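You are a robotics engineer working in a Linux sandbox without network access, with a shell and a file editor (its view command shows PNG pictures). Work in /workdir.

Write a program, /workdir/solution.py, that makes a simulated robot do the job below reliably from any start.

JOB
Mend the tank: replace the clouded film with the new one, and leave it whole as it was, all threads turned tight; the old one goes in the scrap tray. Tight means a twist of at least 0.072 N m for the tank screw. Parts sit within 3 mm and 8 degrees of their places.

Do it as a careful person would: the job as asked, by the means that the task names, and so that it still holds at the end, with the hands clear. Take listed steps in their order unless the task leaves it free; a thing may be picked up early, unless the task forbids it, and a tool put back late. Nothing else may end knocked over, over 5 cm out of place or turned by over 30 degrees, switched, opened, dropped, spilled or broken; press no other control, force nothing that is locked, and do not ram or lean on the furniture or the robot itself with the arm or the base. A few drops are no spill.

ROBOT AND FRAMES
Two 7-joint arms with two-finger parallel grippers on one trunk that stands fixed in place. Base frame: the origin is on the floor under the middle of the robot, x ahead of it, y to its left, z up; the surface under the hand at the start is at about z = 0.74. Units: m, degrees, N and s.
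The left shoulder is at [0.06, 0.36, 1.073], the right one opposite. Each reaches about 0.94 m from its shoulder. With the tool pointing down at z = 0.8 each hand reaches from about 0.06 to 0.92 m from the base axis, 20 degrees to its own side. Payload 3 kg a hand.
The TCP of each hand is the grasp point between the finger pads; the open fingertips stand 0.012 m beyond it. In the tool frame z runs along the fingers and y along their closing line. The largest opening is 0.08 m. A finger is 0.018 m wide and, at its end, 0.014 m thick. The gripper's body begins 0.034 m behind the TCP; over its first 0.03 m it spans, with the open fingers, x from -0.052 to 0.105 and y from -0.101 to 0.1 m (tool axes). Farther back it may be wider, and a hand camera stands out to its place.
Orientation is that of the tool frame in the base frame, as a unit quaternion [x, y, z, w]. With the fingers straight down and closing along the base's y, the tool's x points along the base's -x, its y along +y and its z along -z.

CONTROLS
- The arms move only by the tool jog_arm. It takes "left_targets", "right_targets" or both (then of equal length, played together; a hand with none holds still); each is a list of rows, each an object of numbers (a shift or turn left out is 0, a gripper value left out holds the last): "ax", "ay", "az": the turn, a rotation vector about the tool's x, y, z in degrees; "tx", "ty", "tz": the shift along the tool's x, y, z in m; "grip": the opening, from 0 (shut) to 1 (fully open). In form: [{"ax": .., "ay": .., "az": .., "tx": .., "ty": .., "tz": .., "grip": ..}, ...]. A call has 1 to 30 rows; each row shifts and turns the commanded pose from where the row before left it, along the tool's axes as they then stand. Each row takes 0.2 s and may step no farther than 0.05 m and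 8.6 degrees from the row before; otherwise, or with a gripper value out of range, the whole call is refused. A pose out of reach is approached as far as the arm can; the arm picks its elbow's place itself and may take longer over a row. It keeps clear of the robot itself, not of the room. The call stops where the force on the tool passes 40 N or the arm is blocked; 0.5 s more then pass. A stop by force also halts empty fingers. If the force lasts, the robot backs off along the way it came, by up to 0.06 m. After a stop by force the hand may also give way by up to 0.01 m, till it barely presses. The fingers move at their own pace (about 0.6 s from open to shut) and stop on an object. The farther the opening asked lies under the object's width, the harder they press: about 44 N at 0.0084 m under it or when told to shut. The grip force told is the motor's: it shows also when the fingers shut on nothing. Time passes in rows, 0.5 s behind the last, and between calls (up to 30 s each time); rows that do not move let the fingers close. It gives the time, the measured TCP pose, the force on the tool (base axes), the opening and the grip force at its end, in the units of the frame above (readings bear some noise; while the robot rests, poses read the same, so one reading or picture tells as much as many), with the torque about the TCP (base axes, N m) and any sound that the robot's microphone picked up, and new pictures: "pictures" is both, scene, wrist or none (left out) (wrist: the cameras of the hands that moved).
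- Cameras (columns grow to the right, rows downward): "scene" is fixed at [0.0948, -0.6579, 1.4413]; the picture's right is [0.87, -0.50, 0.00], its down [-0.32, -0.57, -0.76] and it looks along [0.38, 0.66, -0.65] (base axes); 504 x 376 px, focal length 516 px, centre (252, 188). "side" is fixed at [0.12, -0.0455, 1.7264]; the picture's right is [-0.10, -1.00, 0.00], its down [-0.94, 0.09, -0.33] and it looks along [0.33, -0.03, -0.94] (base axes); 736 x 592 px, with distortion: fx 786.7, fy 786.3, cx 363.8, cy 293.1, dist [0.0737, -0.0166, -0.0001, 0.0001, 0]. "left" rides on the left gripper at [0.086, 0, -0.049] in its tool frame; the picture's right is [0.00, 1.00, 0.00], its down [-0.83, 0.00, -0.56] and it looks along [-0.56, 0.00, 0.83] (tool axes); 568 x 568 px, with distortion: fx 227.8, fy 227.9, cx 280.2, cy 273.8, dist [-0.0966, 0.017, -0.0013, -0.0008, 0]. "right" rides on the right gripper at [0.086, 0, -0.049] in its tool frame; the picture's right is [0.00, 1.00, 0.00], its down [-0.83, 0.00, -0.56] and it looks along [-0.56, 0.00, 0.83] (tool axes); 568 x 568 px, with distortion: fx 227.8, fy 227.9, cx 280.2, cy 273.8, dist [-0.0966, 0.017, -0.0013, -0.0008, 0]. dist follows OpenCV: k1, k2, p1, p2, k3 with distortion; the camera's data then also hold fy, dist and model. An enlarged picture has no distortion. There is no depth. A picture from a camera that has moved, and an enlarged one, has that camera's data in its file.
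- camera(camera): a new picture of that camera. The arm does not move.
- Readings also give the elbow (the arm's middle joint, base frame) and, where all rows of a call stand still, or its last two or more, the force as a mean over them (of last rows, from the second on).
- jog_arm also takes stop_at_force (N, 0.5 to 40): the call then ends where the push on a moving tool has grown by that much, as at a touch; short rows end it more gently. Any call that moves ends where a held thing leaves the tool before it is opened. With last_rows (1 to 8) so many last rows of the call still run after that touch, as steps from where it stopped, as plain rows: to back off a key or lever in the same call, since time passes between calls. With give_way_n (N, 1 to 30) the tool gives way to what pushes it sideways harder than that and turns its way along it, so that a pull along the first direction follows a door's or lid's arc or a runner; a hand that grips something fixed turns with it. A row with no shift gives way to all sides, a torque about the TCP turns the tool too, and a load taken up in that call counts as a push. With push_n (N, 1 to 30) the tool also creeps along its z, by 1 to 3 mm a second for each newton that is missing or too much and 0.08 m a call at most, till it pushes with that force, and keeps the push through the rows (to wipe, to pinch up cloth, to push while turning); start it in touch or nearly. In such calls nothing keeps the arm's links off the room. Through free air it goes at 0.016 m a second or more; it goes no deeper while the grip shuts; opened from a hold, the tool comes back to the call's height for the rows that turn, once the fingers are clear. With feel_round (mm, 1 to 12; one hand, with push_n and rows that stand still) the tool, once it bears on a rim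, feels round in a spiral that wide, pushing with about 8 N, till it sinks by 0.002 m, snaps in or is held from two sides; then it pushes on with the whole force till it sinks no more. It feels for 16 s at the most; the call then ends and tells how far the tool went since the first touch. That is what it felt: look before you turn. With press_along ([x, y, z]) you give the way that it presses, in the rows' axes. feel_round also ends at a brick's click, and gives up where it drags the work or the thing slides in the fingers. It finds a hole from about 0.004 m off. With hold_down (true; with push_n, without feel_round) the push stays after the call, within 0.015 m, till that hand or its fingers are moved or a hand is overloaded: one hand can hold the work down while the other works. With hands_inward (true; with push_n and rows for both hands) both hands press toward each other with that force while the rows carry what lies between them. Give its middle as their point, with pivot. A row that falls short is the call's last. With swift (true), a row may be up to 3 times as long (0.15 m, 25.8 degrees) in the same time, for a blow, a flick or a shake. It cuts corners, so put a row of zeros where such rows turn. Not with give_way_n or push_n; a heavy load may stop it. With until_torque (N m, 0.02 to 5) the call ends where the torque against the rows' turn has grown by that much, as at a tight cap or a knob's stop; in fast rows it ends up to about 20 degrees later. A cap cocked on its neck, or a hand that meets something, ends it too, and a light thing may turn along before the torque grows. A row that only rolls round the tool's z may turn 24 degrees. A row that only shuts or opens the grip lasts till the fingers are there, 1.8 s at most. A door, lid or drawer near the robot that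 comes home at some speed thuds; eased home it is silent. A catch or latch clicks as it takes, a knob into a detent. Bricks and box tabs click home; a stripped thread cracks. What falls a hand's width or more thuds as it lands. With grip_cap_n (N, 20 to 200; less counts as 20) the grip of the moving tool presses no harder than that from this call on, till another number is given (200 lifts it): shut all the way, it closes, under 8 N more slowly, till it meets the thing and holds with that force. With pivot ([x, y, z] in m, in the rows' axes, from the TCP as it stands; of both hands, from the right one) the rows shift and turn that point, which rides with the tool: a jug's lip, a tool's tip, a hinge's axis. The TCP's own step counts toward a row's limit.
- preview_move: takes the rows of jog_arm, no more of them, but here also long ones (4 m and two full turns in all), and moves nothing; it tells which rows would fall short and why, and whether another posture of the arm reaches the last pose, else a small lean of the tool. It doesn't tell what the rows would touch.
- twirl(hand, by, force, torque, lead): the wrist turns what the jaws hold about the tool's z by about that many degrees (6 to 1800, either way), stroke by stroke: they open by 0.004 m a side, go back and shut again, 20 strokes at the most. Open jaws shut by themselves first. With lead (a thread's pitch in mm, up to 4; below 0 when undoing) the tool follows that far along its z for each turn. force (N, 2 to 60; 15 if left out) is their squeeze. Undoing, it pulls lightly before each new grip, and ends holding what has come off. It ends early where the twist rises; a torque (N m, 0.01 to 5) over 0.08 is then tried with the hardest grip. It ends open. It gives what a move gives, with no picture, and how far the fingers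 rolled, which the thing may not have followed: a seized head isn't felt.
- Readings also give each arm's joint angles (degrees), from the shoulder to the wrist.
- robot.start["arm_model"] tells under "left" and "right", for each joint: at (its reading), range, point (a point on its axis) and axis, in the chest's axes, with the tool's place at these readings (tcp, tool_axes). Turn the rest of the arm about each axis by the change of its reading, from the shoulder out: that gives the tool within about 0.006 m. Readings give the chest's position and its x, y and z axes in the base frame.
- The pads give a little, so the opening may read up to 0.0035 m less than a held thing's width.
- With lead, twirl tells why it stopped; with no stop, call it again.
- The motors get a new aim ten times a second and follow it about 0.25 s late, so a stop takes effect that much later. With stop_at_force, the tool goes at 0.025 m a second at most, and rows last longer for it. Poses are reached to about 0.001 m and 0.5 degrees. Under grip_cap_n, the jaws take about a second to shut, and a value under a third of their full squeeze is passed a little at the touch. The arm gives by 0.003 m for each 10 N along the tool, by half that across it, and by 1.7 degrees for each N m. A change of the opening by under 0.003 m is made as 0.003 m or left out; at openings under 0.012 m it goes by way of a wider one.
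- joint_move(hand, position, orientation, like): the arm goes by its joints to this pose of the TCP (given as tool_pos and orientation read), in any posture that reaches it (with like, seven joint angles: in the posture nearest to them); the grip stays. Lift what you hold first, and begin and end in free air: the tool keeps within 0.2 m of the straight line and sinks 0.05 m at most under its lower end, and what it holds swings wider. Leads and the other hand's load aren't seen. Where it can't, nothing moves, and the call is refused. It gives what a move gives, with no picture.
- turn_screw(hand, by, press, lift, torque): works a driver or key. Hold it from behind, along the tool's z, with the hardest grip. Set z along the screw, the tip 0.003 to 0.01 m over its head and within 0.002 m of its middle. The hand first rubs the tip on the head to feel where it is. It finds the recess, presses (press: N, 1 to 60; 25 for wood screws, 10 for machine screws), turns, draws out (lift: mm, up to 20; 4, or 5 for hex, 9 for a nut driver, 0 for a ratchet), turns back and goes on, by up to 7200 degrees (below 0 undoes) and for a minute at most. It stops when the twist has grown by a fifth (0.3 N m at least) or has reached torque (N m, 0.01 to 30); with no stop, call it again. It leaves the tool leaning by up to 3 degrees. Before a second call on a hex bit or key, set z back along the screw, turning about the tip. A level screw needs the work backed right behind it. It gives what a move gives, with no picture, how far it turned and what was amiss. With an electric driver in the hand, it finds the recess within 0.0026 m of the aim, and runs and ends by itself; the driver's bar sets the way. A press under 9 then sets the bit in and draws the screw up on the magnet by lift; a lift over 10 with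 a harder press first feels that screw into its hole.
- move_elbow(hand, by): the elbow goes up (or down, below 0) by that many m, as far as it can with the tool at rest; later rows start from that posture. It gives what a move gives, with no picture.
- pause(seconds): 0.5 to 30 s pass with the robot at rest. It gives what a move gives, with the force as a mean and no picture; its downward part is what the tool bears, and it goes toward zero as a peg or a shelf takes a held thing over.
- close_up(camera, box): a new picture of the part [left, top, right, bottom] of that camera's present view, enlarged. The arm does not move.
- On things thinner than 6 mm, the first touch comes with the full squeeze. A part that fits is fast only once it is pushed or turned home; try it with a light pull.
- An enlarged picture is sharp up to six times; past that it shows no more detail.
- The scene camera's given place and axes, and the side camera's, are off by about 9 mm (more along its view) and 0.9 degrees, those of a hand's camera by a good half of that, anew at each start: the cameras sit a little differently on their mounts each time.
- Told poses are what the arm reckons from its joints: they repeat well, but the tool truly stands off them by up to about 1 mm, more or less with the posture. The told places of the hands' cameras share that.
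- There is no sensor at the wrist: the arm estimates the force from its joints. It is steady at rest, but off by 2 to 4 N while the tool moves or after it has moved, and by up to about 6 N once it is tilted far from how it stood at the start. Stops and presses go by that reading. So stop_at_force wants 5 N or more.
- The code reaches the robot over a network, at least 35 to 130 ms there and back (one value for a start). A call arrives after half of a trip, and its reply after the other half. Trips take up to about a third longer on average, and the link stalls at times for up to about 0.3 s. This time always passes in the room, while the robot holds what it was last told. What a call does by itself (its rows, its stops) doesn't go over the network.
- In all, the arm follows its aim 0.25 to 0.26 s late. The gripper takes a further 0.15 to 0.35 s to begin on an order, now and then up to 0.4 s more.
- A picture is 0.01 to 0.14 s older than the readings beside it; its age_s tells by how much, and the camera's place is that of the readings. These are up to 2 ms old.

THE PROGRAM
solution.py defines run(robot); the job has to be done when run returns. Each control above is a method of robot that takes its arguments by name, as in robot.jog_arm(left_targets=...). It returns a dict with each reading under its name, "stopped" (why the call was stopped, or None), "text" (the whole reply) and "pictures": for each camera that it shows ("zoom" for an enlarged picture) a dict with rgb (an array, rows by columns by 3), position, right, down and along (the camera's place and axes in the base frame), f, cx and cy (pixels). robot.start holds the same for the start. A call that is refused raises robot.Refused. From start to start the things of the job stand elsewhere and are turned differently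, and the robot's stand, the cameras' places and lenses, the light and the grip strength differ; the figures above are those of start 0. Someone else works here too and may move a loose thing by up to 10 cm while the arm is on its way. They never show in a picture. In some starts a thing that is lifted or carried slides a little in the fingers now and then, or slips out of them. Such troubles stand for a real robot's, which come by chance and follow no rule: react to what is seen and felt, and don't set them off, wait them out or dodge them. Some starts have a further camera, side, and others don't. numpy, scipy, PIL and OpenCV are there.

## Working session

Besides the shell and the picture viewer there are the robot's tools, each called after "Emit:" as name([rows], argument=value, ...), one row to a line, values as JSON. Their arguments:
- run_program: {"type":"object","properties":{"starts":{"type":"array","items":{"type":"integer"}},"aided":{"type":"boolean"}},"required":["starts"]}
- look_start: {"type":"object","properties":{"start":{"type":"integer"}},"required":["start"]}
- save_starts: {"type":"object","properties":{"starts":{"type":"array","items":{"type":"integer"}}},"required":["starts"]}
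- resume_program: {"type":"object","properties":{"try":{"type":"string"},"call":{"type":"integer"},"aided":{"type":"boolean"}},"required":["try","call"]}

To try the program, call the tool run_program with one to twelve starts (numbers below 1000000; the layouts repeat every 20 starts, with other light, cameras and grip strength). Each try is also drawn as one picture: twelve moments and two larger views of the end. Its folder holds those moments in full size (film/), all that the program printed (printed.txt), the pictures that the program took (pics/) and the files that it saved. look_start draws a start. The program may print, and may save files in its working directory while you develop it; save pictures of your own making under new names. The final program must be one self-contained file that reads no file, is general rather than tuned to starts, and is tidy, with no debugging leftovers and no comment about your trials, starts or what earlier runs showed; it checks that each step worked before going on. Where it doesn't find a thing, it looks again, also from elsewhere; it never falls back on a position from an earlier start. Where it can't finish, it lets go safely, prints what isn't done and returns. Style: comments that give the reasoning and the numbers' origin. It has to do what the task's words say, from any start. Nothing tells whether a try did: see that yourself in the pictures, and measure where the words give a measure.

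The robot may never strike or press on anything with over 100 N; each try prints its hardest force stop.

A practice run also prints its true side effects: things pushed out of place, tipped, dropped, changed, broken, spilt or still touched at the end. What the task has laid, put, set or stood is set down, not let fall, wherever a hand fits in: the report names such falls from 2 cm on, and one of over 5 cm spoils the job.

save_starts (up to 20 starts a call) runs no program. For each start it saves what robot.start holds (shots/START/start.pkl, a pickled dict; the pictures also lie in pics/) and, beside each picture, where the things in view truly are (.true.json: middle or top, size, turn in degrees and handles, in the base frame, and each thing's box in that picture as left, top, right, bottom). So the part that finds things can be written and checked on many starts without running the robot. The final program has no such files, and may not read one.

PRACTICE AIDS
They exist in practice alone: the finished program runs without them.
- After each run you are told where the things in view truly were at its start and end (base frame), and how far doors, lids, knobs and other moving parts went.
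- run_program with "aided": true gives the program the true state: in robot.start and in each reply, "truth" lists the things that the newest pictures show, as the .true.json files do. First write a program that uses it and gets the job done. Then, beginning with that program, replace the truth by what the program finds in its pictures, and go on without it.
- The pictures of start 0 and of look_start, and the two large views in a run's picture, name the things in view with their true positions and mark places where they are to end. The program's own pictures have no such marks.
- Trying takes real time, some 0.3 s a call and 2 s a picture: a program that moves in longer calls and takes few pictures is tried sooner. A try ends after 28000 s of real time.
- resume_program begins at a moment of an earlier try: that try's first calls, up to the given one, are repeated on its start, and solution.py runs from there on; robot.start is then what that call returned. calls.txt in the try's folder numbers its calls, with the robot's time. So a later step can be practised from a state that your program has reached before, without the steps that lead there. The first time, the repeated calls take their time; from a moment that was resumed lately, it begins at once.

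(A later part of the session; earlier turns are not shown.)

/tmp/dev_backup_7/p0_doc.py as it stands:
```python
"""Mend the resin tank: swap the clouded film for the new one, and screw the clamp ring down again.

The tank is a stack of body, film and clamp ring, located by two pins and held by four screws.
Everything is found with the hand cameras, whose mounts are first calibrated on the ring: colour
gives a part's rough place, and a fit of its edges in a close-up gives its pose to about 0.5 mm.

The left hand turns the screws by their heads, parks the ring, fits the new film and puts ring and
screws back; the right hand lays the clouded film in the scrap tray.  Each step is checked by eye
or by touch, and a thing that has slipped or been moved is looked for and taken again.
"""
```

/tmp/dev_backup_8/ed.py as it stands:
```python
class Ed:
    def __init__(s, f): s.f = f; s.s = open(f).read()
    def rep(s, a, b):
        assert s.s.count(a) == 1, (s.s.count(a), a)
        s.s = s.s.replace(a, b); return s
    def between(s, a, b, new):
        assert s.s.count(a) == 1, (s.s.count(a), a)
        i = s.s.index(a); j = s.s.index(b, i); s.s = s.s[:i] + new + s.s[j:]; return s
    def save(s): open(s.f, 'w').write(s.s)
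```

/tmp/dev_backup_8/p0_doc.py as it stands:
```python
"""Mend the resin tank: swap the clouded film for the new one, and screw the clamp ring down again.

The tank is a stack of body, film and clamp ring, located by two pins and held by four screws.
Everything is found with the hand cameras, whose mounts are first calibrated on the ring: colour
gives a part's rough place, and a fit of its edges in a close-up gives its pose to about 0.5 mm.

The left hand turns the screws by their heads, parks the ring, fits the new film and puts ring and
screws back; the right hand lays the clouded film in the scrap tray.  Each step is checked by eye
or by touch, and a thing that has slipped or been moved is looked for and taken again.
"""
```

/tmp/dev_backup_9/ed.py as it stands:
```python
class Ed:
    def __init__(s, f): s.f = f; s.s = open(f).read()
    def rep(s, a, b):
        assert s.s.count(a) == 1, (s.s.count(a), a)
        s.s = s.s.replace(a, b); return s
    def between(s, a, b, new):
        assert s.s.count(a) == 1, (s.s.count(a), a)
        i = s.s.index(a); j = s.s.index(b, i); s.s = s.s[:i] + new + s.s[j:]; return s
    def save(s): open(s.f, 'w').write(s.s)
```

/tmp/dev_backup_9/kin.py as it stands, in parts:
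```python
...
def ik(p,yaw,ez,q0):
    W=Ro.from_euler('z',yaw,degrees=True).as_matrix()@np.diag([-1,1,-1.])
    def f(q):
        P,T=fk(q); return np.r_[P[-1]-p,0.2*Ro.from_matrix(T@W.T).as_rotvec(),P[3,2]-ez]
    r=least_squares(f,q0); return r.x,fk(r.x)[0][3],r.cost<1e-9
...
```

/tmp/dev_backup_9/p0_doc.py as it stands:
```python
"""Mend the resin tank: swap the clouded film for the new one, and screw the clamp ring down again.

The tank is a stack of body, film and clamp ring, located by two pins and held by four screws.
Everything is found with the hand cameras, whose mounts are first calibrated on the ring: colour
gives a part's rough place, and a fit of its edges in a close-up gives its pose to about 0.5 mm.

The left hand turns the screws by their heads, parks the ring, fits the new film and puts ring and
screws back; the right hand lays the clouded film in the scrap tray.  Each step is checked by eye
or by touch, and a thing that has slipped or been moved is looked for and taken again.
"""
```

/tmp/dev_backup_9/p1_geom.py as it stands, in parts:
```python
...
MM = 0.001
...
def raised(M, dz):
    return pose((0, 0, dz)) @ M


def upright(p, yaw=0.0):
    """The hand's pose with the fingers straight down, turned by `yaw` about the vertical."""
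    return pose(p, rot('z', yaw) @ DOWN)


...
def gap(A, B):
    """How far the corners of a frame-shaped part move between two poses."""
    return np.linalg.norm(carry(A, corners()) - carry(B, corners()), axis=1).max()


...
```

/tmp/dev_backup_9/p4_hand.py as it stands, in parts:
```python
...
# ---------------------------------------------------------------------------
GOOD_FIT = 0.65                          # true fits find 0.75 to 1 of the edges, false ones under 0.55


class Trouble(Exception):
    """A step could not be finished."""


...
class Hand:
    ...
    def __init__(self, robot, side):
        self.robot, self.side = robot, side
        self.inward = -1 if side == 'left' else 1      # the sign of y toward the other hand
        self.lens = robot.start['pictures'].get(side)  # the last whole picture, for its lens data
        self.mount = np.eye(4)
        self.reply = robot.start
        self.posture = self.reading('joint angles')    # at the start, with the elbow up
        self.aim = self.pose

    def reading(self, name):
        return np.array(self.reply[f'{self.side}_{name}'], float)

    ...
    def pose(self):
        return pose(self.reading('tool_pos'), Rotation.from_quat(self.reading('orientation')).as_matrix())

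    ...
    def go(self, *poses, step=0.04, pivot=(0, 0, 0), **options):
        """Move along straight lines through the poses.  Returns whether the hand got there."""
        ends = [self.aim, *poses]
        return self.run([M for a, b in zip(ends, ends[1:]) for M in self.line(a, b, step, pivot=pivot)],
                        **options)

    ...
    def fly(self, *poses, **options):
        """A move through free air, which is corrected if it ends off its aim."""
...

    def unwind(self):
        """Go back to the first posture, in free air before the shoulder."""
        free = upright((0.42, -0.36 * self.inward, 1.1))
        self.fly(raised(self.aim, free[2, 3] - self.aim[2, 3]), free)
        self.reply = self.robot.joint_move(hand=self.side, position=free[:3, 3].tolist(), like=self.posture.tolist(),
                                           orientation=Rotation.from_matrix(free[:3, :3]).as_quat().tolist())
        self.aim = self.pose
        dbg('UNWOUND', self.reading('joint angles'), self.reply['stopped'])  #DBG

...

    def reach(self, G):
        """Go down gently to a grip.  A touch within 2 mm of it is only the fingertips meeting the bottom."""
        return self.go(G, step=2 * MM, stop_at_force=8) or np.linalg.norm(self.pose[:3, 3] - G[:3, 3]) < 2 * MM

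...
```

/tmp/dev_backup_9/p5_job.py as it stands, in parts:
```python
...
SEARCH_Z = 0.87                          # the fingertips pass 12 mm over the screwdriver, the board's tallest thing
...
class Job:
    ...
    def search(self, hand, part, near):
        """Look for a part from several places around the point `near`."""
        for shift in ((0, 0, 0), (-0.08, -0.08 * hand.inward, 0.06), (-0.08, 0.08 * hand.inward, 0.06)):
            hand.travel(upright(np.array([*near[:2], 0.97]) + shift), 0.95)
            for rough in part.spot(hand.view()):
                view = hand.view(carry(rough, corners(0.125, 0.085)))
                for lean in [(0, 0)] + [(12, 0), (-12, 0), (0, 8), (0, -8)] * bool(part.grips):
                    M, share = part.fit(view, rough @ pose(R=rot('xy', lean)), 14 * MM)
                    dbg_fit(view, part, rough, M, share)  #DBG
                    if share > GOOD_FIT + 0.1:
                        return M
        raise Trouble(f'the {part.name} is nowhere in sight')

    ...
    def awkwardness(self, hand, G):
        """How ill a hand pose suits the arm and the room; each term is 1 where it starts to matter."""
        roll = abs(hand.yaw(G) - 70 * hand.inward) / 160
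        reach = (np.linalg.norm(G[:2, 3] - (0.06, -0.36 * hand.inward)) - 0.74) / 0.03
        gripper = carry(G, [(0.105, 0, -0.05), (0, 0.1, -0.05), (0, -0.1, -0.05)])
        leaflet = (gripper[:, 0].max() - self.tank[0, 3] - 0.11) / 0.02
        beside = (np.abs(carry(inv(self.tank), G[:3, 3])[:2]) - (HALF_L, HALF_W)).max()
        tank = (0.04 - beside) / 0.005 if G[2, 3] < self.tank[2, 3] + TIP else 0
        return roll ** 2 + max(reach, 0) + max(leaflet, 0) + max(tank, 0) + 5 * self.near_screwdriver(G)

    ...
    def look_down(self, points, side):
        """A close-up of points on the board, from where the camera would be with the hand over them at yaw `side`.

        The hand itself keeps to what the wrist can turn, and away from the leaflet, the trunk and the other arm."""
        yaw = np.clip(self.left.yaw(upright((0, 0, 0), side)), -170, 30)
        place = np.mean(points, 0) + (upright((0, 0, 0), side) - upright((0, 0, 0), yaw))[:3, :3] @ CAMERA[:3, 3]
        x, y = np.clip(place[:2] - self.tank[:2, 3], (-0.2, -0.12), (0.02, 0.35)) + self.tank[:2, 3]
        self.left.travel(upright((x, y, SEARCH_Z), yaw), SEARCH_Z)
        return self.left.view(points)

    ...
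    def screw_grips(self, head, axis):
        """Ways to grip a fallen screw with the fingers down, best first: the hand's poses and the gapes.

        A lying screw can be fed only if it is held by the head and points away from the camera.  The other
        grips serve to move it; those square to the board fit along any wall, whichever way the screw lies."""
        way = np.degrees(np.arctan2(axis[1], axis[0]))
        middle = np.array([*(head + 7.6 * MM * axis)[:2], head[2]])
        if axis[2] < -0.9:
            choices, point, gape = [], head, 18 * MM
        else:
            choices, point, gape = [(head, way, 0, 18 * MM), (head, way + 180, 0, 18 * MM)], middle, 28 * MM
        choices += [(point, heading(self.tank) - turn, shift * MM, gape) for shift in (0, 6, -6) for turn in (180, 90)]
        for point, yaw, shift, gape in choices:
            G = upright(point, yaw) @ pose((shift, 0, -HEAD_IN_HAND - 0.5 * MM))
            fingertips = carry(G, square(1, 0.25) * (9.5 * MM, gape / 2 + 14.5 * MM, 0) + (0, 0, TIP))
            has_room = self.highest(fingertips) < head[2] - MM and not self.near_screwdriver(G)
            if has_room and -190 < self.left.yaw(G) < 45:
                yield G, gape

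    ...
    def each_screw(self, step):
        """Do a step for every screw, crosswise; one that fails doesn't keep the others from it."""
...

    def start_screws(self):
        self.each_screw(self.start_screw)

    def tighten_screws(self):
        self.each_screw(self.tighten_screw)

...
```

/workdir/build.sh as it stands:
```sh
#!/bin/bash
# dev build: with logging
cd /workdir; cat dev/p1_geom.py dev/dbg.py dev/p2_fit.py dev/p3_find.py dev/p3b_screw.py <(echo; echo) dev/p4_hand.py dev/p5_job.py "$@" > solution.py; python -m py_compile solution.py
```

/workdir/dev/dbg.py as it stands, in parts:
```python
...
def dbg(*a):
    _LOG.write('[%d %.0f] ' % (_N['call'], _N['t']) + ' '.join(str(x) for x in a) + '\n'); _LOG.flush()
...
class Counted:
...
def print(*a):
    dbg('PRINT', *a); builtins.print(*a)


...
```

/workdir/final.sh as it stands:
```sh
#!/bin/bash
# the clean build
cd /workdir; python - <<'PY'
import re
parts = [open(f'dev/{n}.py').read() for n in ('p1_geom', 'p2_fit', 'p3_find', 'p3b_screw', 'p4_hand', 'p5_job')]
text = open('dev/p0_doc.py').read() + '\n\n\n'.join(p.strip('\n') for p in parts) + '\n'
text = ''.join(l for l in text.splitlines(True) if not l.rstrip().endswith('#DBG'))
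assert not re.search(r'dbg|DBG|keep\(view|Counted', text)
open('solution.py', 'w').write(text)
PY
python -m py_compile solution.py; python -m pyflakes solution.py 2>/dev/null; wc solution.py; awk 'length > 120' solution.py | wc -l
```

```bash
cd /workdir && cat dev/p3_find.py | sed -n 1,124p; grep -a GRIPS runs/049_start142/log.txt runs/050_start142/log.txt; grep -a -A14 "STEP fit the new" runs/050_start142/log.txt | grep -a " l " | sed -E 's/err \[[^]]*\] F \[[^]]*\] M \[[^]]*\]//' | cut -c1-150
```

```text
# ---------------------------------------------------------------------------
# Finding the parts by their colour, roughly, anywhere in a picture
# ---------------------------------------------------------------------------
CELL = 3 * MM


def plan(view, z, centre=(0.5, 0.0), half=(0.4, 0.65)):
    """The picture laid out on the level plane at height z: points, colours, and which are seen."""
    x, y = (c + np.arange(-h, h, CELL) for c, h in zip(centre, half))
    points = np.stack(np.meshgrid(x, y, [z], indexing='ij'), -1)[:, :, 0]
    return points, view.colours(view.project(points)), view.shows(points)


def find_shape(view, hue, ramp, z, half, window=None):
    """Level poses of a coloured rectangle or frame: the best match, if there is a fair one.

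    `ramp` runs from surely another colour to surely this one.  The colour must fill the
    shape and end at its edge, which rules out the leaflet's smaller drawings."""
    points, rgb, seen = plan(view, z)
    mask = (np.interp(hue(rgb), ramp, (0, 1)) * seen).astype(np.float32)
    band = 15 * MM
    size = int(np.hypot(half[0] + band, half[1] + band) / CELL) + 1
    grid = np.stack(np.mgrid[-size:size + 1, -size:size + 1], -1) * CELL
    best, found = 0.25, []
    for turn in range(0, 180, 3):
        local = np.abs(grid @ rot('z', turn)[:2, :2])
        shape = (local < half).all(-1)
        if window:
            shape &= (local > window).any(-1)
        around = (local < np.add(half, band)).all(-1) & ~shape
        kernel = (shape / shape.sum() - around / around.sum()).astype(np.float32)
        score = cv2.filter2D(mask, -1, kernel, borderType=cv2.BORDER_CONSTANT)
        at = np.unravel_index(score.argmax(), score.shape)
        if score[at] > best:
            best, found = score[at], [pose(points[at], rot('z', turn))]
    return found


def find_tabs(view, hue, thresholds, z):
    """Level poses of a film, from pairs of coloured spots as far apart as its tabs; likeliest first."""
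    points, rgb, seen = plan(view, z + TAB_TOP / 2)
    value = hue(rgb)
    spots = []
    for threshold in thresholds:           # one tab may lie in the light and one in the shade
        count, labels, stats, _ = cv2.connectedComponentsWithStats(((value > threshold) & seen).astype(np.uint8))
        for label in range(1, count):
            # A tab covers 26 x 18 mm; seen at a slant, its upright hides part of that or adds to it.
            area = stats[label, cv2.CC_STAT_AREA] * CELL ** 2
            if 120 * MM ** 2 < area < 1300 * MM ** 2 and stats[label, 2:4].max() * CELL < 55 * MM:
                spot = labels == label
                middle = points[spot].mean(0)
                if all(np.linalg.norm(middle - other) > 15 * MM for other, _ in spots):
                    spots.append((middle, area * (np.median(value[spot]) - thresholds[0] + 0.05)))
    pairs = []
    for (a, mass_a), (b, mass_b) in combinations(spots, 2):
        miss = abs(np.linalg.norm(a - b) - 2 * (TAB_X - 4 * MM))
        if miss < 30 * MM:
            M = pose((*(a + b)[:2] / 2, z), rot('z', np.degrees(np.arctan2(*(a - b)[1::-1]))))
            pairs.append((min(mass_a, mass_b) / (miss + 15 * MM), M))
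    return [M for _, M in sorted(pairs, key=lambda p: -p[0])][:3]


def find_strip(view):
    """The level pose of the screw strip, from four dark spots in a row with none between them."""
    points, rgb, seen = plan(view, BOARD_Z + STRIP_H, view.tool[:2, 3], (0.2, 0.2))
    spots = cv2.morphologyEx(darkness(rgb), cv2.MORPH_TOPHAT, np.ones((7, 7))) * seen      # under 21 mm wide
    near_spot = cv2.dilate(spots, np.ones((3, 3)))
    between = np.mean([SOCKET_XY[1:], SOCKET_XY[:-1]], 0)
    best, found = 0.25, []
    for turn in range(0, 180, 3):
        def sample(image, places):
            return [np.roll(image, -np.round(rot('z', turn)[:2, :2] @ xy / CELL).astype(int), (0, 1)) for xy in places]
        score = np.min(sample(near_spot, SOCKET_XY), 0) - np.max(sample(spots, between), 0)
        at = np.unravel_index(score.argmax(), score.shape)
        if score[at] > best:
            best, found = score[at], [pose(points[at], rot('z', turn))]
    return found


class Part:
    """How to recognise a part, and how to hold it.

    `spot` gives rough poses from a picture; `grips` are poses of the hand in the part's
    frame, which close on `width` and come down with the fingers `gape` apart."""

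    def __init__(self, name, spot, edges, outline=None, grips=(), width=0.0, gape=0.0, thickness=FILM_H):
        self.name, self.spot, self.edges, self.outline = name, spot, edges, outline
        self.grips, self.width, self.gape, self.thickness = grips, width, gape, thickness
        self.points = np.array(edges.rows)[:, :3]

    def fit(self, view, M, off, resting=False):
        """The part's pose and the share of its edges found, if M is at most `off` (m) wrong.

        A part that has been `resting` since it was seen at M can only have slid."""
        shift, turn = 0.6 * off, np.radians(0.4 * off / MM)            # a turn that moves its ends about as much
        slack = np.array([shift, shift, shift, turn, turn, turn])
        if resting:
            slack[2:5] = 0.1 * MM, 0.002, 0.002
        elif not self.grips:                                           # what is never lifted lies level
            slack[3:5] = 0.002
        if self.outline and off > 5 * MM:
            M, _ = fit_edges(view, self.outline, M, off, slack)
            off, slack = 3 * MM, np.minimum(slack, [2 * MM] * 3 + [0.02] * 3)
        return fit_edges(view, self.edges, M, off, slack)


# The colour limits lie between the parts' hues and those of the wood and the cloth around them.
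BODY = Part('tank body', lambda view: find_shape(view, darkness, (-4.8, -4.3), BODY_TOP, (HALF_L, HALF_W), WINDOW),
            frame_edges())
TRAY = Part('scrap tray', lambda view: find_shape(view, redness, (0.25, 0.45), BOARD_Z + TRAY_H, TRAY_HALF),
            tray_outline())
STRIP = Part('screw strip', find_strip, strip_edges())
# The ring is held across the middle of a long side, the fingertips 2.5 mm over its foot.
RING = Part('clamp ring', lambda view: find_shape(view, blueness, (-0.15, 0.25), BODY_TOP, (HALF_L, HALF_W), WINDOW),
            frame_edges(), ring_outline(), [upright((0, 47 * MM, TIP - 5.5 * MM), 180)], 18 * MM, 30 * MM, RING_H)
# The tray is only 14 mm longer than a film, so the old one is held by the sides of a tab.
OLD_FILM = Part('clouded film', lambda view: find_tabs(view, orangeness, (0.3, 0.37, 0.44, 0.51), BODY_TOP - 10 * MM),
                film_edges(), None, [upright((-99.5 * MM, 0, TIP - 2.5 * MM), 180)], 2 * TAB_HALF_W, 40 * MM)
# The new one is held by a tab's faces, which sets it square to the hand.  With a gape
# of 12 mm, the inner finger stays 2.5 mm clear of the pin.
NEW_FILM = Part('new film', lambda view: find_tabs(view, greenness, (0.03, 0.1, 0.2), BODY_TOP - 15 * MM),
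                film_edges(), None, [upright((TAB_X, 0, TIP + 1.5 * MM), yaw) for yaw in (-90, 90)], TAB_T, 12 * MM)


runs/049_start142/log.txt:[116 367] GRIPS [(-90, np.float64(0.02)), (90, np.float64(2.84))]
runs/049_start142/log.txt:[158 414] GRIPS [(-90, np.float64(1.0)), (90, np.float64(0.31))]
runs/049_start142/log.txt:[195 460] GRIPS [(-94, np.float64(0.02)), (-94, np.float64(0.02)), (86, np.float64(0.95)), (86, np.float64(0.95))]
runs/049_start142/log.txt:[334 625] GRIPS [(-90, np.float64(0.02)), (90, np.float64(1.0))]
runs/050_start142/log.txt:[118 367] GRIPS [(-90, np.float64(0.02)), (90, np.float64(2.85))]
runs/050_start142/log.txt:[163 416] GRIPS [(-90, np.float64(1.0)), (90, np.float64(0.33))]
runs/050_start142/log.txt:[200 462] GRIPS [(-94, np.float64(0.02)), (-94, np.float64(0.02)), (86, np.float64(0.95)), (86, np.float64(0.95))]
[196 460]    l 8  at [480.9 342.8 969.4] yaw -0  open 29.6/0 J7 13.4 J1 42 elbow 1.39 
[201 463]    l 1  at [480.8 342.8 969.3] yaw -0  open 11.5/0 J7 13.4 J1 42 elbow 1.39 
[202 465]    l 7  at [532.4 226.3 816.5] yaw -0  open 11.5/0 J7 -1.8 J1 47 elbow 1.34 
[205 467]    l 1  at [532.1 226.5 816.8] yaw -0  open 11.5/0 J7 -1.8 J1 47 elbow 1.34 
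[206 471]    l 15  at [526.3 341.7 799.3] yaw -94  open 11.5/0 J7 -103.0 J1 24 elbow 1.34 
[209 473]    l 1  at [524.8 343.2 789.2] yaw -94  open 11.5/0 J7 -105.8 J1 21 elbow 1.34 
[210 475]    l 8 {'stop_at_force': 8} at [525.2 342.2 774.4] yaw -94  open 11.5/0 J7 -106.9 J1 19 elbow 1.33 
[211 476]    l 1  at [525.4 342.3 774.3] yaw -94  open 3.5/23 J7 -107.1 J1 19 elbow 1.33 
[212 478]    l 11 {'stop_at_force': 15} at [525.4 342.7 815.1] yaw -94  open 3.5/23 J7 -103.1 J1 22 elbow 1.35 
```

```bash
cd /workdir && python - <<'E'
import sys; sys.path.insert(0,'dev')
from kin import *
for q0 in ([113,45,-70,160,85,45,-125],[-67,-45,110,160,85,45,-125]):
  for p,yaw in (((0.346,0.388,0.801),-80),((0.42,0.36,1.1),-80),((0.42,0.36,1.1),0),((0.48,0.3,1.05),0),((0.43,0.06,0.8),-80),((0.58,0.07,0.8),-80),((0.48,0.175,0.8),-180)):
    print(p,yaw); q=np.array(q0,float); q[6]+=yaw+80
    for ez in (1.22,1.26,1.3,1.34):
        q,E,ok=ik(p,yaw,ez,q); print('   ',q.round(),E,ok)
E
```

```text
(0.346, 0.388, 0.801) -80
    [ 102.   59.  -78.  166.   94.   57. -141.] [0.08 0.07 1.22] True
    [ 100.   51.  -78.  166.   90.   49. -142.] [0.09 0.09 1.26] True
    [  97.   41.  -77.  166.   86.   40. -141.] [0.11 0.13 1.3 ] True
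    [  92.   29.  -75.  167.   80.   28. -139.] [0.13 0.19 1.34] True
(0.42, 0.36, 1.1) -80
    [ 105.   71. -127.  143.   50.   95. -126.] [0.05 0.07 1.22] True
    [ 112.   63. -129.  144.   44.   88. -121.] [0.02 0.09 1.26] True
    [ 121.   55. -133.  145.   38.   81. -114.] [-0.    0.13  1.3 ] True
    [ 134.   46. -142.  146.   27.   74. -105.] [-0.03  0.19  1.34] True
(0.42, 0.36, 1.1) 0
    [ 105.   71. -127.  143.   50.   95.  -46.] [0.05 0.07 1.22] True
    [ 112.   64. -129.  144.   44.   88.  -41.] [0.02 0.09 1.26] True
    [ 121.   55. -133.  145.   38.   81.  -34.] [-0.    0.13  1.3 ] True
    [ 134.   46. -142.  146.   27.   74.  -25.] [-0.03  0.19  1.34] True
(0.48, 0.3, 1.05) 0
    [ 105.   68. -114.  138.   58.   89.  -37.] [0.06 0.07 1.22] True
    [ 109.   60. -114.  139.   53.   82.  -34.] [0.05 0.09 1.26] True
    [ 114.   51. -116.  140.   46.   75.  -28.] [0.04 0.13 1.3 ] True
    [ 123.   41. -121.  141.   37.   68.  -21.] [0.03 0.18 1.34] True
(0.43, 0.06, 0.8) -80
    [114.  57. -69. 134.  77.  54. -90.] [0.01 0.07 1.22] True
    [109.  47. -63. 135.  69.  45. -87.] [0.05 0.09 1.26] True
    [ 99.  36. -53. 136.  57.  34. -80.] [0.09 0.13 1.3 ] True
    [ 59.  21. -17. 141.  18.  20. -54.] [0.18 0.21 1.34] True
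(0.58, 0.07, 0.8) -80
    [ 83.  54. -56. 112.  61.  51. -88.] [0.16 0.09 1.22] True
    [ 71.  44. -42. 114.  45.  41. -80.] [0.2  0.13 1.26] True
    [ 29.  32.  -0. 117.   0.  30. -51.] [0.27 0.24 1.3 ] False
    [ 29.  29.   0. 121.  -0.  28. -51.] [0.26 0.25 1.31] False
(0.48, 0.175, 0.8) -180
    [ 102.   57.  -70.  137.   79.   54. -206.] [0.08 0.07 1.22] True
    [  97.   48.  -65.  138.   72.   45. -204.] [0.1  0.1  1.26] True
    [  88.   37.  -57.  139.   61.   35. -198.] [0.14 0.14 1.3 ] True
    [  59.   22.  -30.  143.   32.   21. -179.] [0.19 0.22 1.34] True
(0.346, 0.388, 0.801) -80
    [ -78.  -59.  102.  166.   94.   57. -141.] [0.08 0.07 1.22] True
    [ -80.  -51.  102.  166.   90.   49. -142.] [0.09 0.09 1.26] True
    [ -83.  -41.  103.  166.   86.   40. -141.] [0.11 0.13 1.3 ] True
    [ -88.  -29.  105.  167.   80.   28. -139.] [0.13 0.19 1.34] True
(0.42, 0.36, 1.1) -80
    [ -75.  -71.   53.  143.   50.   95. -126.] [0.05 0.07 1.22] True
    [ -68.  -63.   51.  144.   44.   88. -121.] [0.02 0.09 1.26] True
    [ -59.  -55.   47.  145.   38.   81. -114.] [-0.    0.13  1.3 ] True
    [ -46.  -46.   38.  146.   28.   74. -105.] [-0.03  0.19  1.34] True
(0.42, 0.36, 1.1) 0
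    [-75. -71.  53. 143.  50.  95. -46.] [0.05 0.07 1.22] True
    [-68. -63.  51. 144.  44.  88. -41.] [0.02 0.09 1.26] True
    [-59. -55.  47. 145.  38.  81. -34.] [-0.    0.13  1.3 ] True
    [-46. -46.  38. 146.  27.  74. -25.] [-0.03  0.19  1.34] True
(0.48, 0.3, 1.05) 0
    [-75. -68.  66. 138.  58.  89. -37.] [0.06 0.07 1.22] True
    [-71. -60.  66. 139.  53.  82. -34.] [0.05 0.09 1.26] True
    [-66. -51.  64. 140.  46.  75. -28.] [0.04 0.13 1.3 ] True
    [-57. -41.  59. 141.  37.  68. -21.] [0.03 0.18 1.34] True
(0.43, 0.06, 0.8) -80
    [-66. -57. 111. 134.  77.  54. -90.] [0.01 0.07 1.22] True
    [-71. -47. 117. 135.  69.  45. -87.] [0.05 0.09 1.26] True
    [-81. -36. 127. 136.  57.  34. -80.] [0.09 0.13 1.3 ] True
    [-121.  -21.  163.  141.   18.   20.  -54.] [0.18 0.21 1.34] True
(0.58, 0.07, 0.8) -80
    [-97. -54. 124. 112.  61.  51. -88.] [0.16 0.09 1.22] True
    [-109.  -44.  138.  114.   45.   41.  -80.] [0.2  0.13 1.26] True
    [-151.  -32.  180.  117.    0.   30.  -51.] [0.27 0.24 1.3 ] False
    [-151.  -29.  180.  121.   -0.   28.  -51.] [0.26 0.25 1.31] False
(0.48, 0.175, 0.8) -180
    [ -78.  -57.  110.  137.   79.   54. -206.] [0.08 0.07 1.22] True
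    [ -83.  -48.  115.  138.   72.   45. -204.] [0.1  0.1  1.26] True
    [ -92.  -36.  123.  139.   61.   35. -198.] [0.14 0.14 1.3 ] True
    [-121.  -22.  150.  143.   32.   21. -179.] [0.19 0.22 1.34] True
```

```bash
cd /workdir && python - <<'E'
import sys; sys.path.insert(0,'dev')
from ed import Ed
e = Ed('dev/p4_hand.py')
e.rep("""false ones under 0.55
""", """false ones under 0.55
# With the elbow up or out, the arm folds only far enough to work 0.3 m from its shoulder.  The angles
# are the left arm's, from its model, at the place where it changes its posture.
CRAMPED = 0.315
ELBOW_UP, ELBOW_IN = (0, -35, 0, 148, 0, 67, 0), (-70, -60, 52, 144, 44, 88, -41)
""")
e.rep("""        self.lens = robot.start""", """        self.shoulder = np.array([0.06, -0.36 * self.inward])
        self.lens = robot.start""")
e.rep("""        self.posture = self.reading('joint angles')    # at the start, with the elbow up
""", "")
e.between("    def unwind(self):", "    def reach(self, G):", '''    def span(self, M):
        """How far a pose is from the shoulder, seen from above."""
        return np.linalg.norm(M[:2, 3] - self.shoulder)

    @property
    def elbow_in(self):
        """Whether the elbow stands well to the trunk's side of the line from the shoulder to the hand."""
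        (x, y), (elbow_x, elbow_y) = self.pose[:2, 3] - self.shoulder, self.reading('elbow')[:2] - self.shoulder
        return self.inward * (x * elbow_y - y * elbow_x) > 0.12 * self.span(self.pose)

    def take_posture(self, angles):
        """Change the arm's posture, in free air before the shoulder."""
        free = upright((0.42, self.shoulder[1], 1.1))
        self.fly(raised(self.aim, free[2, 3] - self.aim[2, 3]), free)
        like = [angle if i % 2 else -self.inward * angle for i, angle in enumerate(angles)]
        self.reply = self.robot.joint_move(hand=self.side, position=free[:3, 3].tolist(), like=like,
                                           orientation=Rotation.from_matrix(free[:3, :3]).as_quat().tolist())
        self.aim = self.pose
        dbg('POSTURE', self.reading('joint angles'), self.reply['stopped'])  #DBG

    def travel(self, end, height):
        """With empty fingers up to `height`, across, and down to the end pose."""
        def cross():
            return self.fly(*(raised(M, max(0.0, height - M[2, 3])) for M in (self.aim, end)), end)
        cramped = self.span(end) < CRAMPED
        # The arm picks its own posture, and over many moves its first joint can wind up to the stop at 164 degrees.
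        if cramped and not self.elbow_in or abs(self.reading('joint angles')[0]) > 125:
            self.take_posture(ELBOW_IN if cramped else ELBOW_UP)
        arrived = cross()
        if not self.reply['stopped'] and gap(self.pose, end) > 5 * MM:
            self.take_posture(ELBOW_IN if cramped else ELBOW_UP)
            arrived = cross()
        if not arrived:
            raise Trouble(f'the {self.side} hand could not get to {np.round(end[:3, 3], 2)}')

    def look_from(self, point, yaw, height):
        """Bring the camera to a place, or a little farther ahead where the arm would be cramped there."""
        x, y, z = point
        nearest = np.sqrt(max((CRAMPED + 0.025) ** 2 - (y - self.shoulder[1]) ** 2, 0))
        self.travel(upright((max(x, self.shoulder[0] + nearest), y, z), yaw), height)

''')
e.save()
e = Ed('dev/p5_job.py')
e.rep("hand.travel(upright(np.array([*near[:2], 0.97]) + shift), 0.95)", "hand.look_from(np.array([*near[:2], 0.97]) + shift, 0, 0.95)")
e.rep("self.left.travel(upright((x, y, SEARCH_Z), yaw), SEARCH_Z)", "self.left.look_from((x, y, SEARCH_Z), yaw, SEARCH_Z)")
e.rep("""        reach = (np.linalg.norm(G[:2, 3] - (0.06, -0.36 * hand.inward)) - 0.74) / 0.03
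""", """        reach = max(hand.span(G) - 0.74, CRAMPED + 0.015 - hand.span(G)) / 0.03
""")
e.rep("""            if has_room and -190 < self.left.yaw(G) < 45:
""", """            if has_room and (-145 if self.left.span(G) < CRAMPED else -190) < self.left.yaw(G) < 45:     # the wrist's range
""")
e.rep("""    def start_screws(self):
        self.each_screw(self.start_screw)
""", """    def start_screws(self):
        if self.left.elbow_in:                             # which leaves the wrist too little room for a stroke
            self.left.take_posture(ELBOW_UP)
        self.each_screw(self.start_screw)
""")
e.save()
E
grep -n "def between" -A8 dev/ed.py; sed -n '/def span/,/def reach/p' dev/p4_hand.py | tail -12
cat > dev/x21.py <<'E'


def run(robot):
    robot = Counted(robot); job = Job(robot); L = job.left
    def swivel():
        a, b = L.pose[:2, 3] - (0.06, 0.36), L.reading('elbow')[:2] - (0.06, 0.36)
        return (a[0] * b[1] - a[1] * b[0]) / np.linalg.norm(a)
    def show(tag):
        t = [l[60:] for l in L.reply['text'].splitlines() if 'out of reach' in l]
        print(tag, np.round(L.pose[:3, 3] * 1000).astype(int), round(L.yaw(L.pose)), 'J', np.round(L.reading('joint angles')).astype(int), 'out %.2f' % swivel(), L.reply.get('stopped') or '', t or '')
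    show('start')
    for k in range(2):
        for p in ((0.346, 0.388, 0.801), (0.34, 0.15, 0.8), (0.346, 0.354, 0.801), (0.43, 0.06, 0.8), (0.346, 0.32, 0.801), (0.58, 0.07, 0.84), (0.346, 0.286, 0.801), (0.58, 0.175, 0.84)):
            end = upright(p, -80)
            L.travel(end, 0.84); L.go(raised(end, -0.02), step=2 * MM); show('at'); L.go(end, step=4 * MM)
    for p, yaw in (((0.33, 0.36, 0.87), 30), ((0.33, 0.47, 0.87), -170), ((0.33, 0.2, 0.87), 30), ((0.33, 0.3, 0.87), -170), ((0.33, 0.0, 0.87), 30), ((0.33, 0.0, 0.87), -170), ((0.24, 0.3, 1.03), 0), ((0.24, 0.44, 1.03), 0)):
        L.look_from(p, yaw, 0.87); show('look')
    for p, yaw in (((0.32, 0.3, 0.8), -144), ((0.32, 0.36, 0.8), 40), ((0.31, 0.42, 0.8), -40), ((0.48, 0.175, 0.84), -180), ((0.48, 0.075, 0.84), 20), ((0.68, 0.075, 0.84), -80)):
        try: L.travel(upright(p, yaw), 0.86)
        except Trouble as t: print(t)
        show('at')
    L.take_posture(ELBOW_UP); show('up')
    job.right.take_posture(ELBOW_UP); print(job.right.reading('joint angles'))
E
./build.sh dev/x21.py
```

```text
6:    def between(s, a, b, new):
7-        assert s.s.count(a) == 1, (s.s.count(a), a)
8-        i = s.s.index(a); j = s.s.index(b, i); s.s = s.s[:i] + new + s.s[j:]; return s
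9-    def save(s): open(s.f, 'w').write(s.s)
            self.take_posture(ELBOW_IN if cramped else ELBOW_UP)
            arrived = cross()
        if not arrived:
            raise Trouble(f'the {self.side} hand could not get to {np.round(end[:3, 3], 2)}')

    def look_from(self, point, yaw, height):
        """Bring the camera to a place, or a little farther ahead where the arm would be cramped there."""
        x, y, z = point
        nearest = np.sqrt(max((CRAMPED + 0.025) ** 2 - (y - self.shoulder[1]) ** 2, 0))
        self.travel(upright((max(x, self.shoulder[0] + nearest), y, z), yaw), height)

    def reach(self, G):
```

Emit:
resume_program(try="050_start142", call=234, aided=true)

```text
start 142: the program ran to its end; ended at 712 s after 78 calls; force stops 0; side effects: none; picture: runs/053_start142/film.png
truly, at the start (base frame, m): film middle [0.421, 0.352, 0.766], turned 176.0 degrees; blue clamp ring middle [0.53, 0.125, 0.782], turned -90.0 degrees; tank screw middle [0.483, 0.175, 0.78], turned -90.0 degrees; tank screw middle [0.483, 0.075, 0.78], turned -90.0 degrees; tank screw middle [0.577, 0.175, 0.78], turned -90.0 degrees; tank screw middle [0.577, 0.075, 0.78], turned -90.0 degrees; clouded film middle [0.53, 0.125, 0.783], turned -90.0 degrees; scrap tray top [0.5, -0.105, 0.753], turned 90.0 degrees; stubby screwdriver middle [0.335, -0.042, 0.797], turned 95.0 degrees; scrap tray middle [0.5, -0.105, 0.76], turned -90.0 degrees; resin tank parts board middle [0.46, 0.125, 0.759], turned -90.0 degrees; resin tank body middle [0.53, 0.125, 0.769], turned -90.0 degrees; folded teal t-shirt middle [0.477, 0.641, 0.769], turned -89.0 degrees; folded teal t-shirt middle [0.494, 0.646, 0.749], turned -91.0 degrees; resin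 tank leaflet middle [0.747, 0.05, 0.873], turned -91.0 degrees; teal work t-shirt middle [0.799, 0.515, 0.781], its own corners (two of the hem, then the upper outer ends) [[0.843, 0.651, 0.742], [0.817, 0.515, 0.741], [0.722, 0.601, 0.743], [0.878, 0.585, 0.741]], the middle of its top edge [0.79, 0.376, 0.749], 13% lying open
truly, at the end (base frame, m): film middle [0.531, 0.123, 0.783], turned -90.0 degrees; blue clamp ring middle [0.386, 0.104, 0.753], turned -90.0 degrees; tank screw middle [0.338, 0.154, 0.758], turned -92.0 degrees; tank screw middle [0.339, 0.054, 0.758], turned -52.0 degrees; tank screw middle [0.432, 0.155, 0.758], turned -87.0 degrees; tank screw middle [0.433, 0.055, 0.758], turned -96.0 degrees; clouded film middle [0.499, -0.106, 0.761], turned 0.0 degrees; scrap tray top [0.501, -0.105, 0.753], turned 91.0 degrees; resin tank parts board middle [0.461, 0.124, 0.759], turned -90.0 degrees; resin tank body middle [0.531, 0.123, 0.769], turned -90.0 degrees; folded teal t-shirt middle [0.477, 0.641, 0.769], turned -89.0 degrees; stubby screwdriver middle [0.335, -0.043, 0.797], turned 95.0 degrees; scrap tray middle [0.501, -0.105, 0.76], turned -89.0 degrees
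start [380 322 970] 0 J [ 42 -40 -39 165 -31  52  30] out 0.13  
at [346 389 781] -80 J [ -88  -45  110  164   93   42 -145] out -0.25  
at [340 151 780] -80 J [ -54  -51  111  155   88   47 -100] out -0.26  
at [346 355 782] -80 J [ -81  -44  110  164   92   40 -138] out -0.25  
at [431  61 789] -80 J [-68 -55 114 134  77  48 -89] out -0.25  
at [346 320 781] -80 J [ -76  -42  110  164   92   39 -132] out -0.24  
at [580  69 820] -80 J [-92 -58 116 112  65  57 -89] out -0.21  
at [346 286 781] -80 J [ -72  -40  111  163   90   37 -125] out -0.23  
at [581 175 820] -80 J [ -97  -53  116  121   65   52 -101] out -0.21  
at [347 388 781] -80 J [ -94  -35  113  164   89   32 -145] out -0.21  
at [340 150 780] -80 J [ -56  -46  113  154   86   42 -100] out -0.25  
at [347 353 781] -80 J [ -86  -36  113  164   90   32 -138] out -0.21  
at [431  59 788] -80 J [-69 -52 116 134  75  45 -89] out -0.23  
at [346 320 780] -80 J [ -79  -37  112  164   90   34 -132] out -0.22  
at [580  70 820] -80 J [-94 -55 119 112  62  54 -88] out -0.20  
at [346 286 780] -80 J [ -76  -34  114  163   88   31 -124] out -0.21  
at [581 175 820] -80 J [ -98  -51  118  121   63   50 -100] out -0.20  
look [400 360 870] 30 J [-72 -54  86 160  73  57 -18] out -0.27  
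look [381 470 869] -170 J [ -66  -15   54  166   29   26 -209] out -0.07  
look [360 200 869] 30 J [-44 -53  86 161  73  57  10] out -0.26  
look [395 300 870] -170 J [ -45  -19   65  165   39   28 -187] out -0.10  
look [330   0 870] 30 J [-39 -58  96 141  72  62  36] out -0.27  
look [330   0 870] -170 J [ -47  -26  105  144   44   38 -148] out -0.14  
look [ 394  301 1030] 0 J [-51 -62  55 155  48  78 -30] out -0.26  
look [ 391  441 1030] 0 J [-66 -52  50 155  40  70 -47] out -0.21  
at [320 300 800] -144 J [ -62  -36  102  169   87   35 -188] out -0.21  
at [320 360 801] 40 J [-63 -72 104 171 100  70 -14] out -0.31  
at [310 419 800] -40 J [ -75  -72  104  172  102   70 -107] out -0.31  
at [480 174 841] -180 J [  31   11   -7  145    3   23 -158] out -0.01  
at [479  75 841] 20 J [ 64  19 -28 136  19  29  41] out -0.05  
at [681  76 840] -80 J [ 32  40  -9  95   8  45 -60] out -0.02  
up [ 420  360 1100] 0 J [  0 -35   0 148   0  67   0] out 0.00  
[  0.  -35.1  -0.1 147.9   0.   67.2  -0.2]
```

```bash
cd /workdir && ./final.sh; awk 'length > 120' solution.py; ./build.sh
```

```text
 1664 11282 83972 solution.py
1
            if has_room and (-145 if self.left.span(G) < CRAMPED else -190) < self.left.yaw(G) < 45:     # the wrist's range
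```

```bash
cd /workdir && python - <<'E'
import sys; sys.path.insert(0,'dev')
from ed import Ed
e = Ed('dev/p5_job.py')
e.rep("""            if has_room and (-145 if self.left.span(G) < CRAMPED else -190) < self.left.yaw(G) < 45:     # the wrist's range
""", """            wrist_end = -145 if self.left.span(G) < CRAMPED else -190      # less with the elbow in
            if has_room and wrist_end < self.left.yaw(G) < 45:
""")
e.save()
E
./final.sh; ./build.sh
```

```text
 1665 11287 84010 solution.py
0
```

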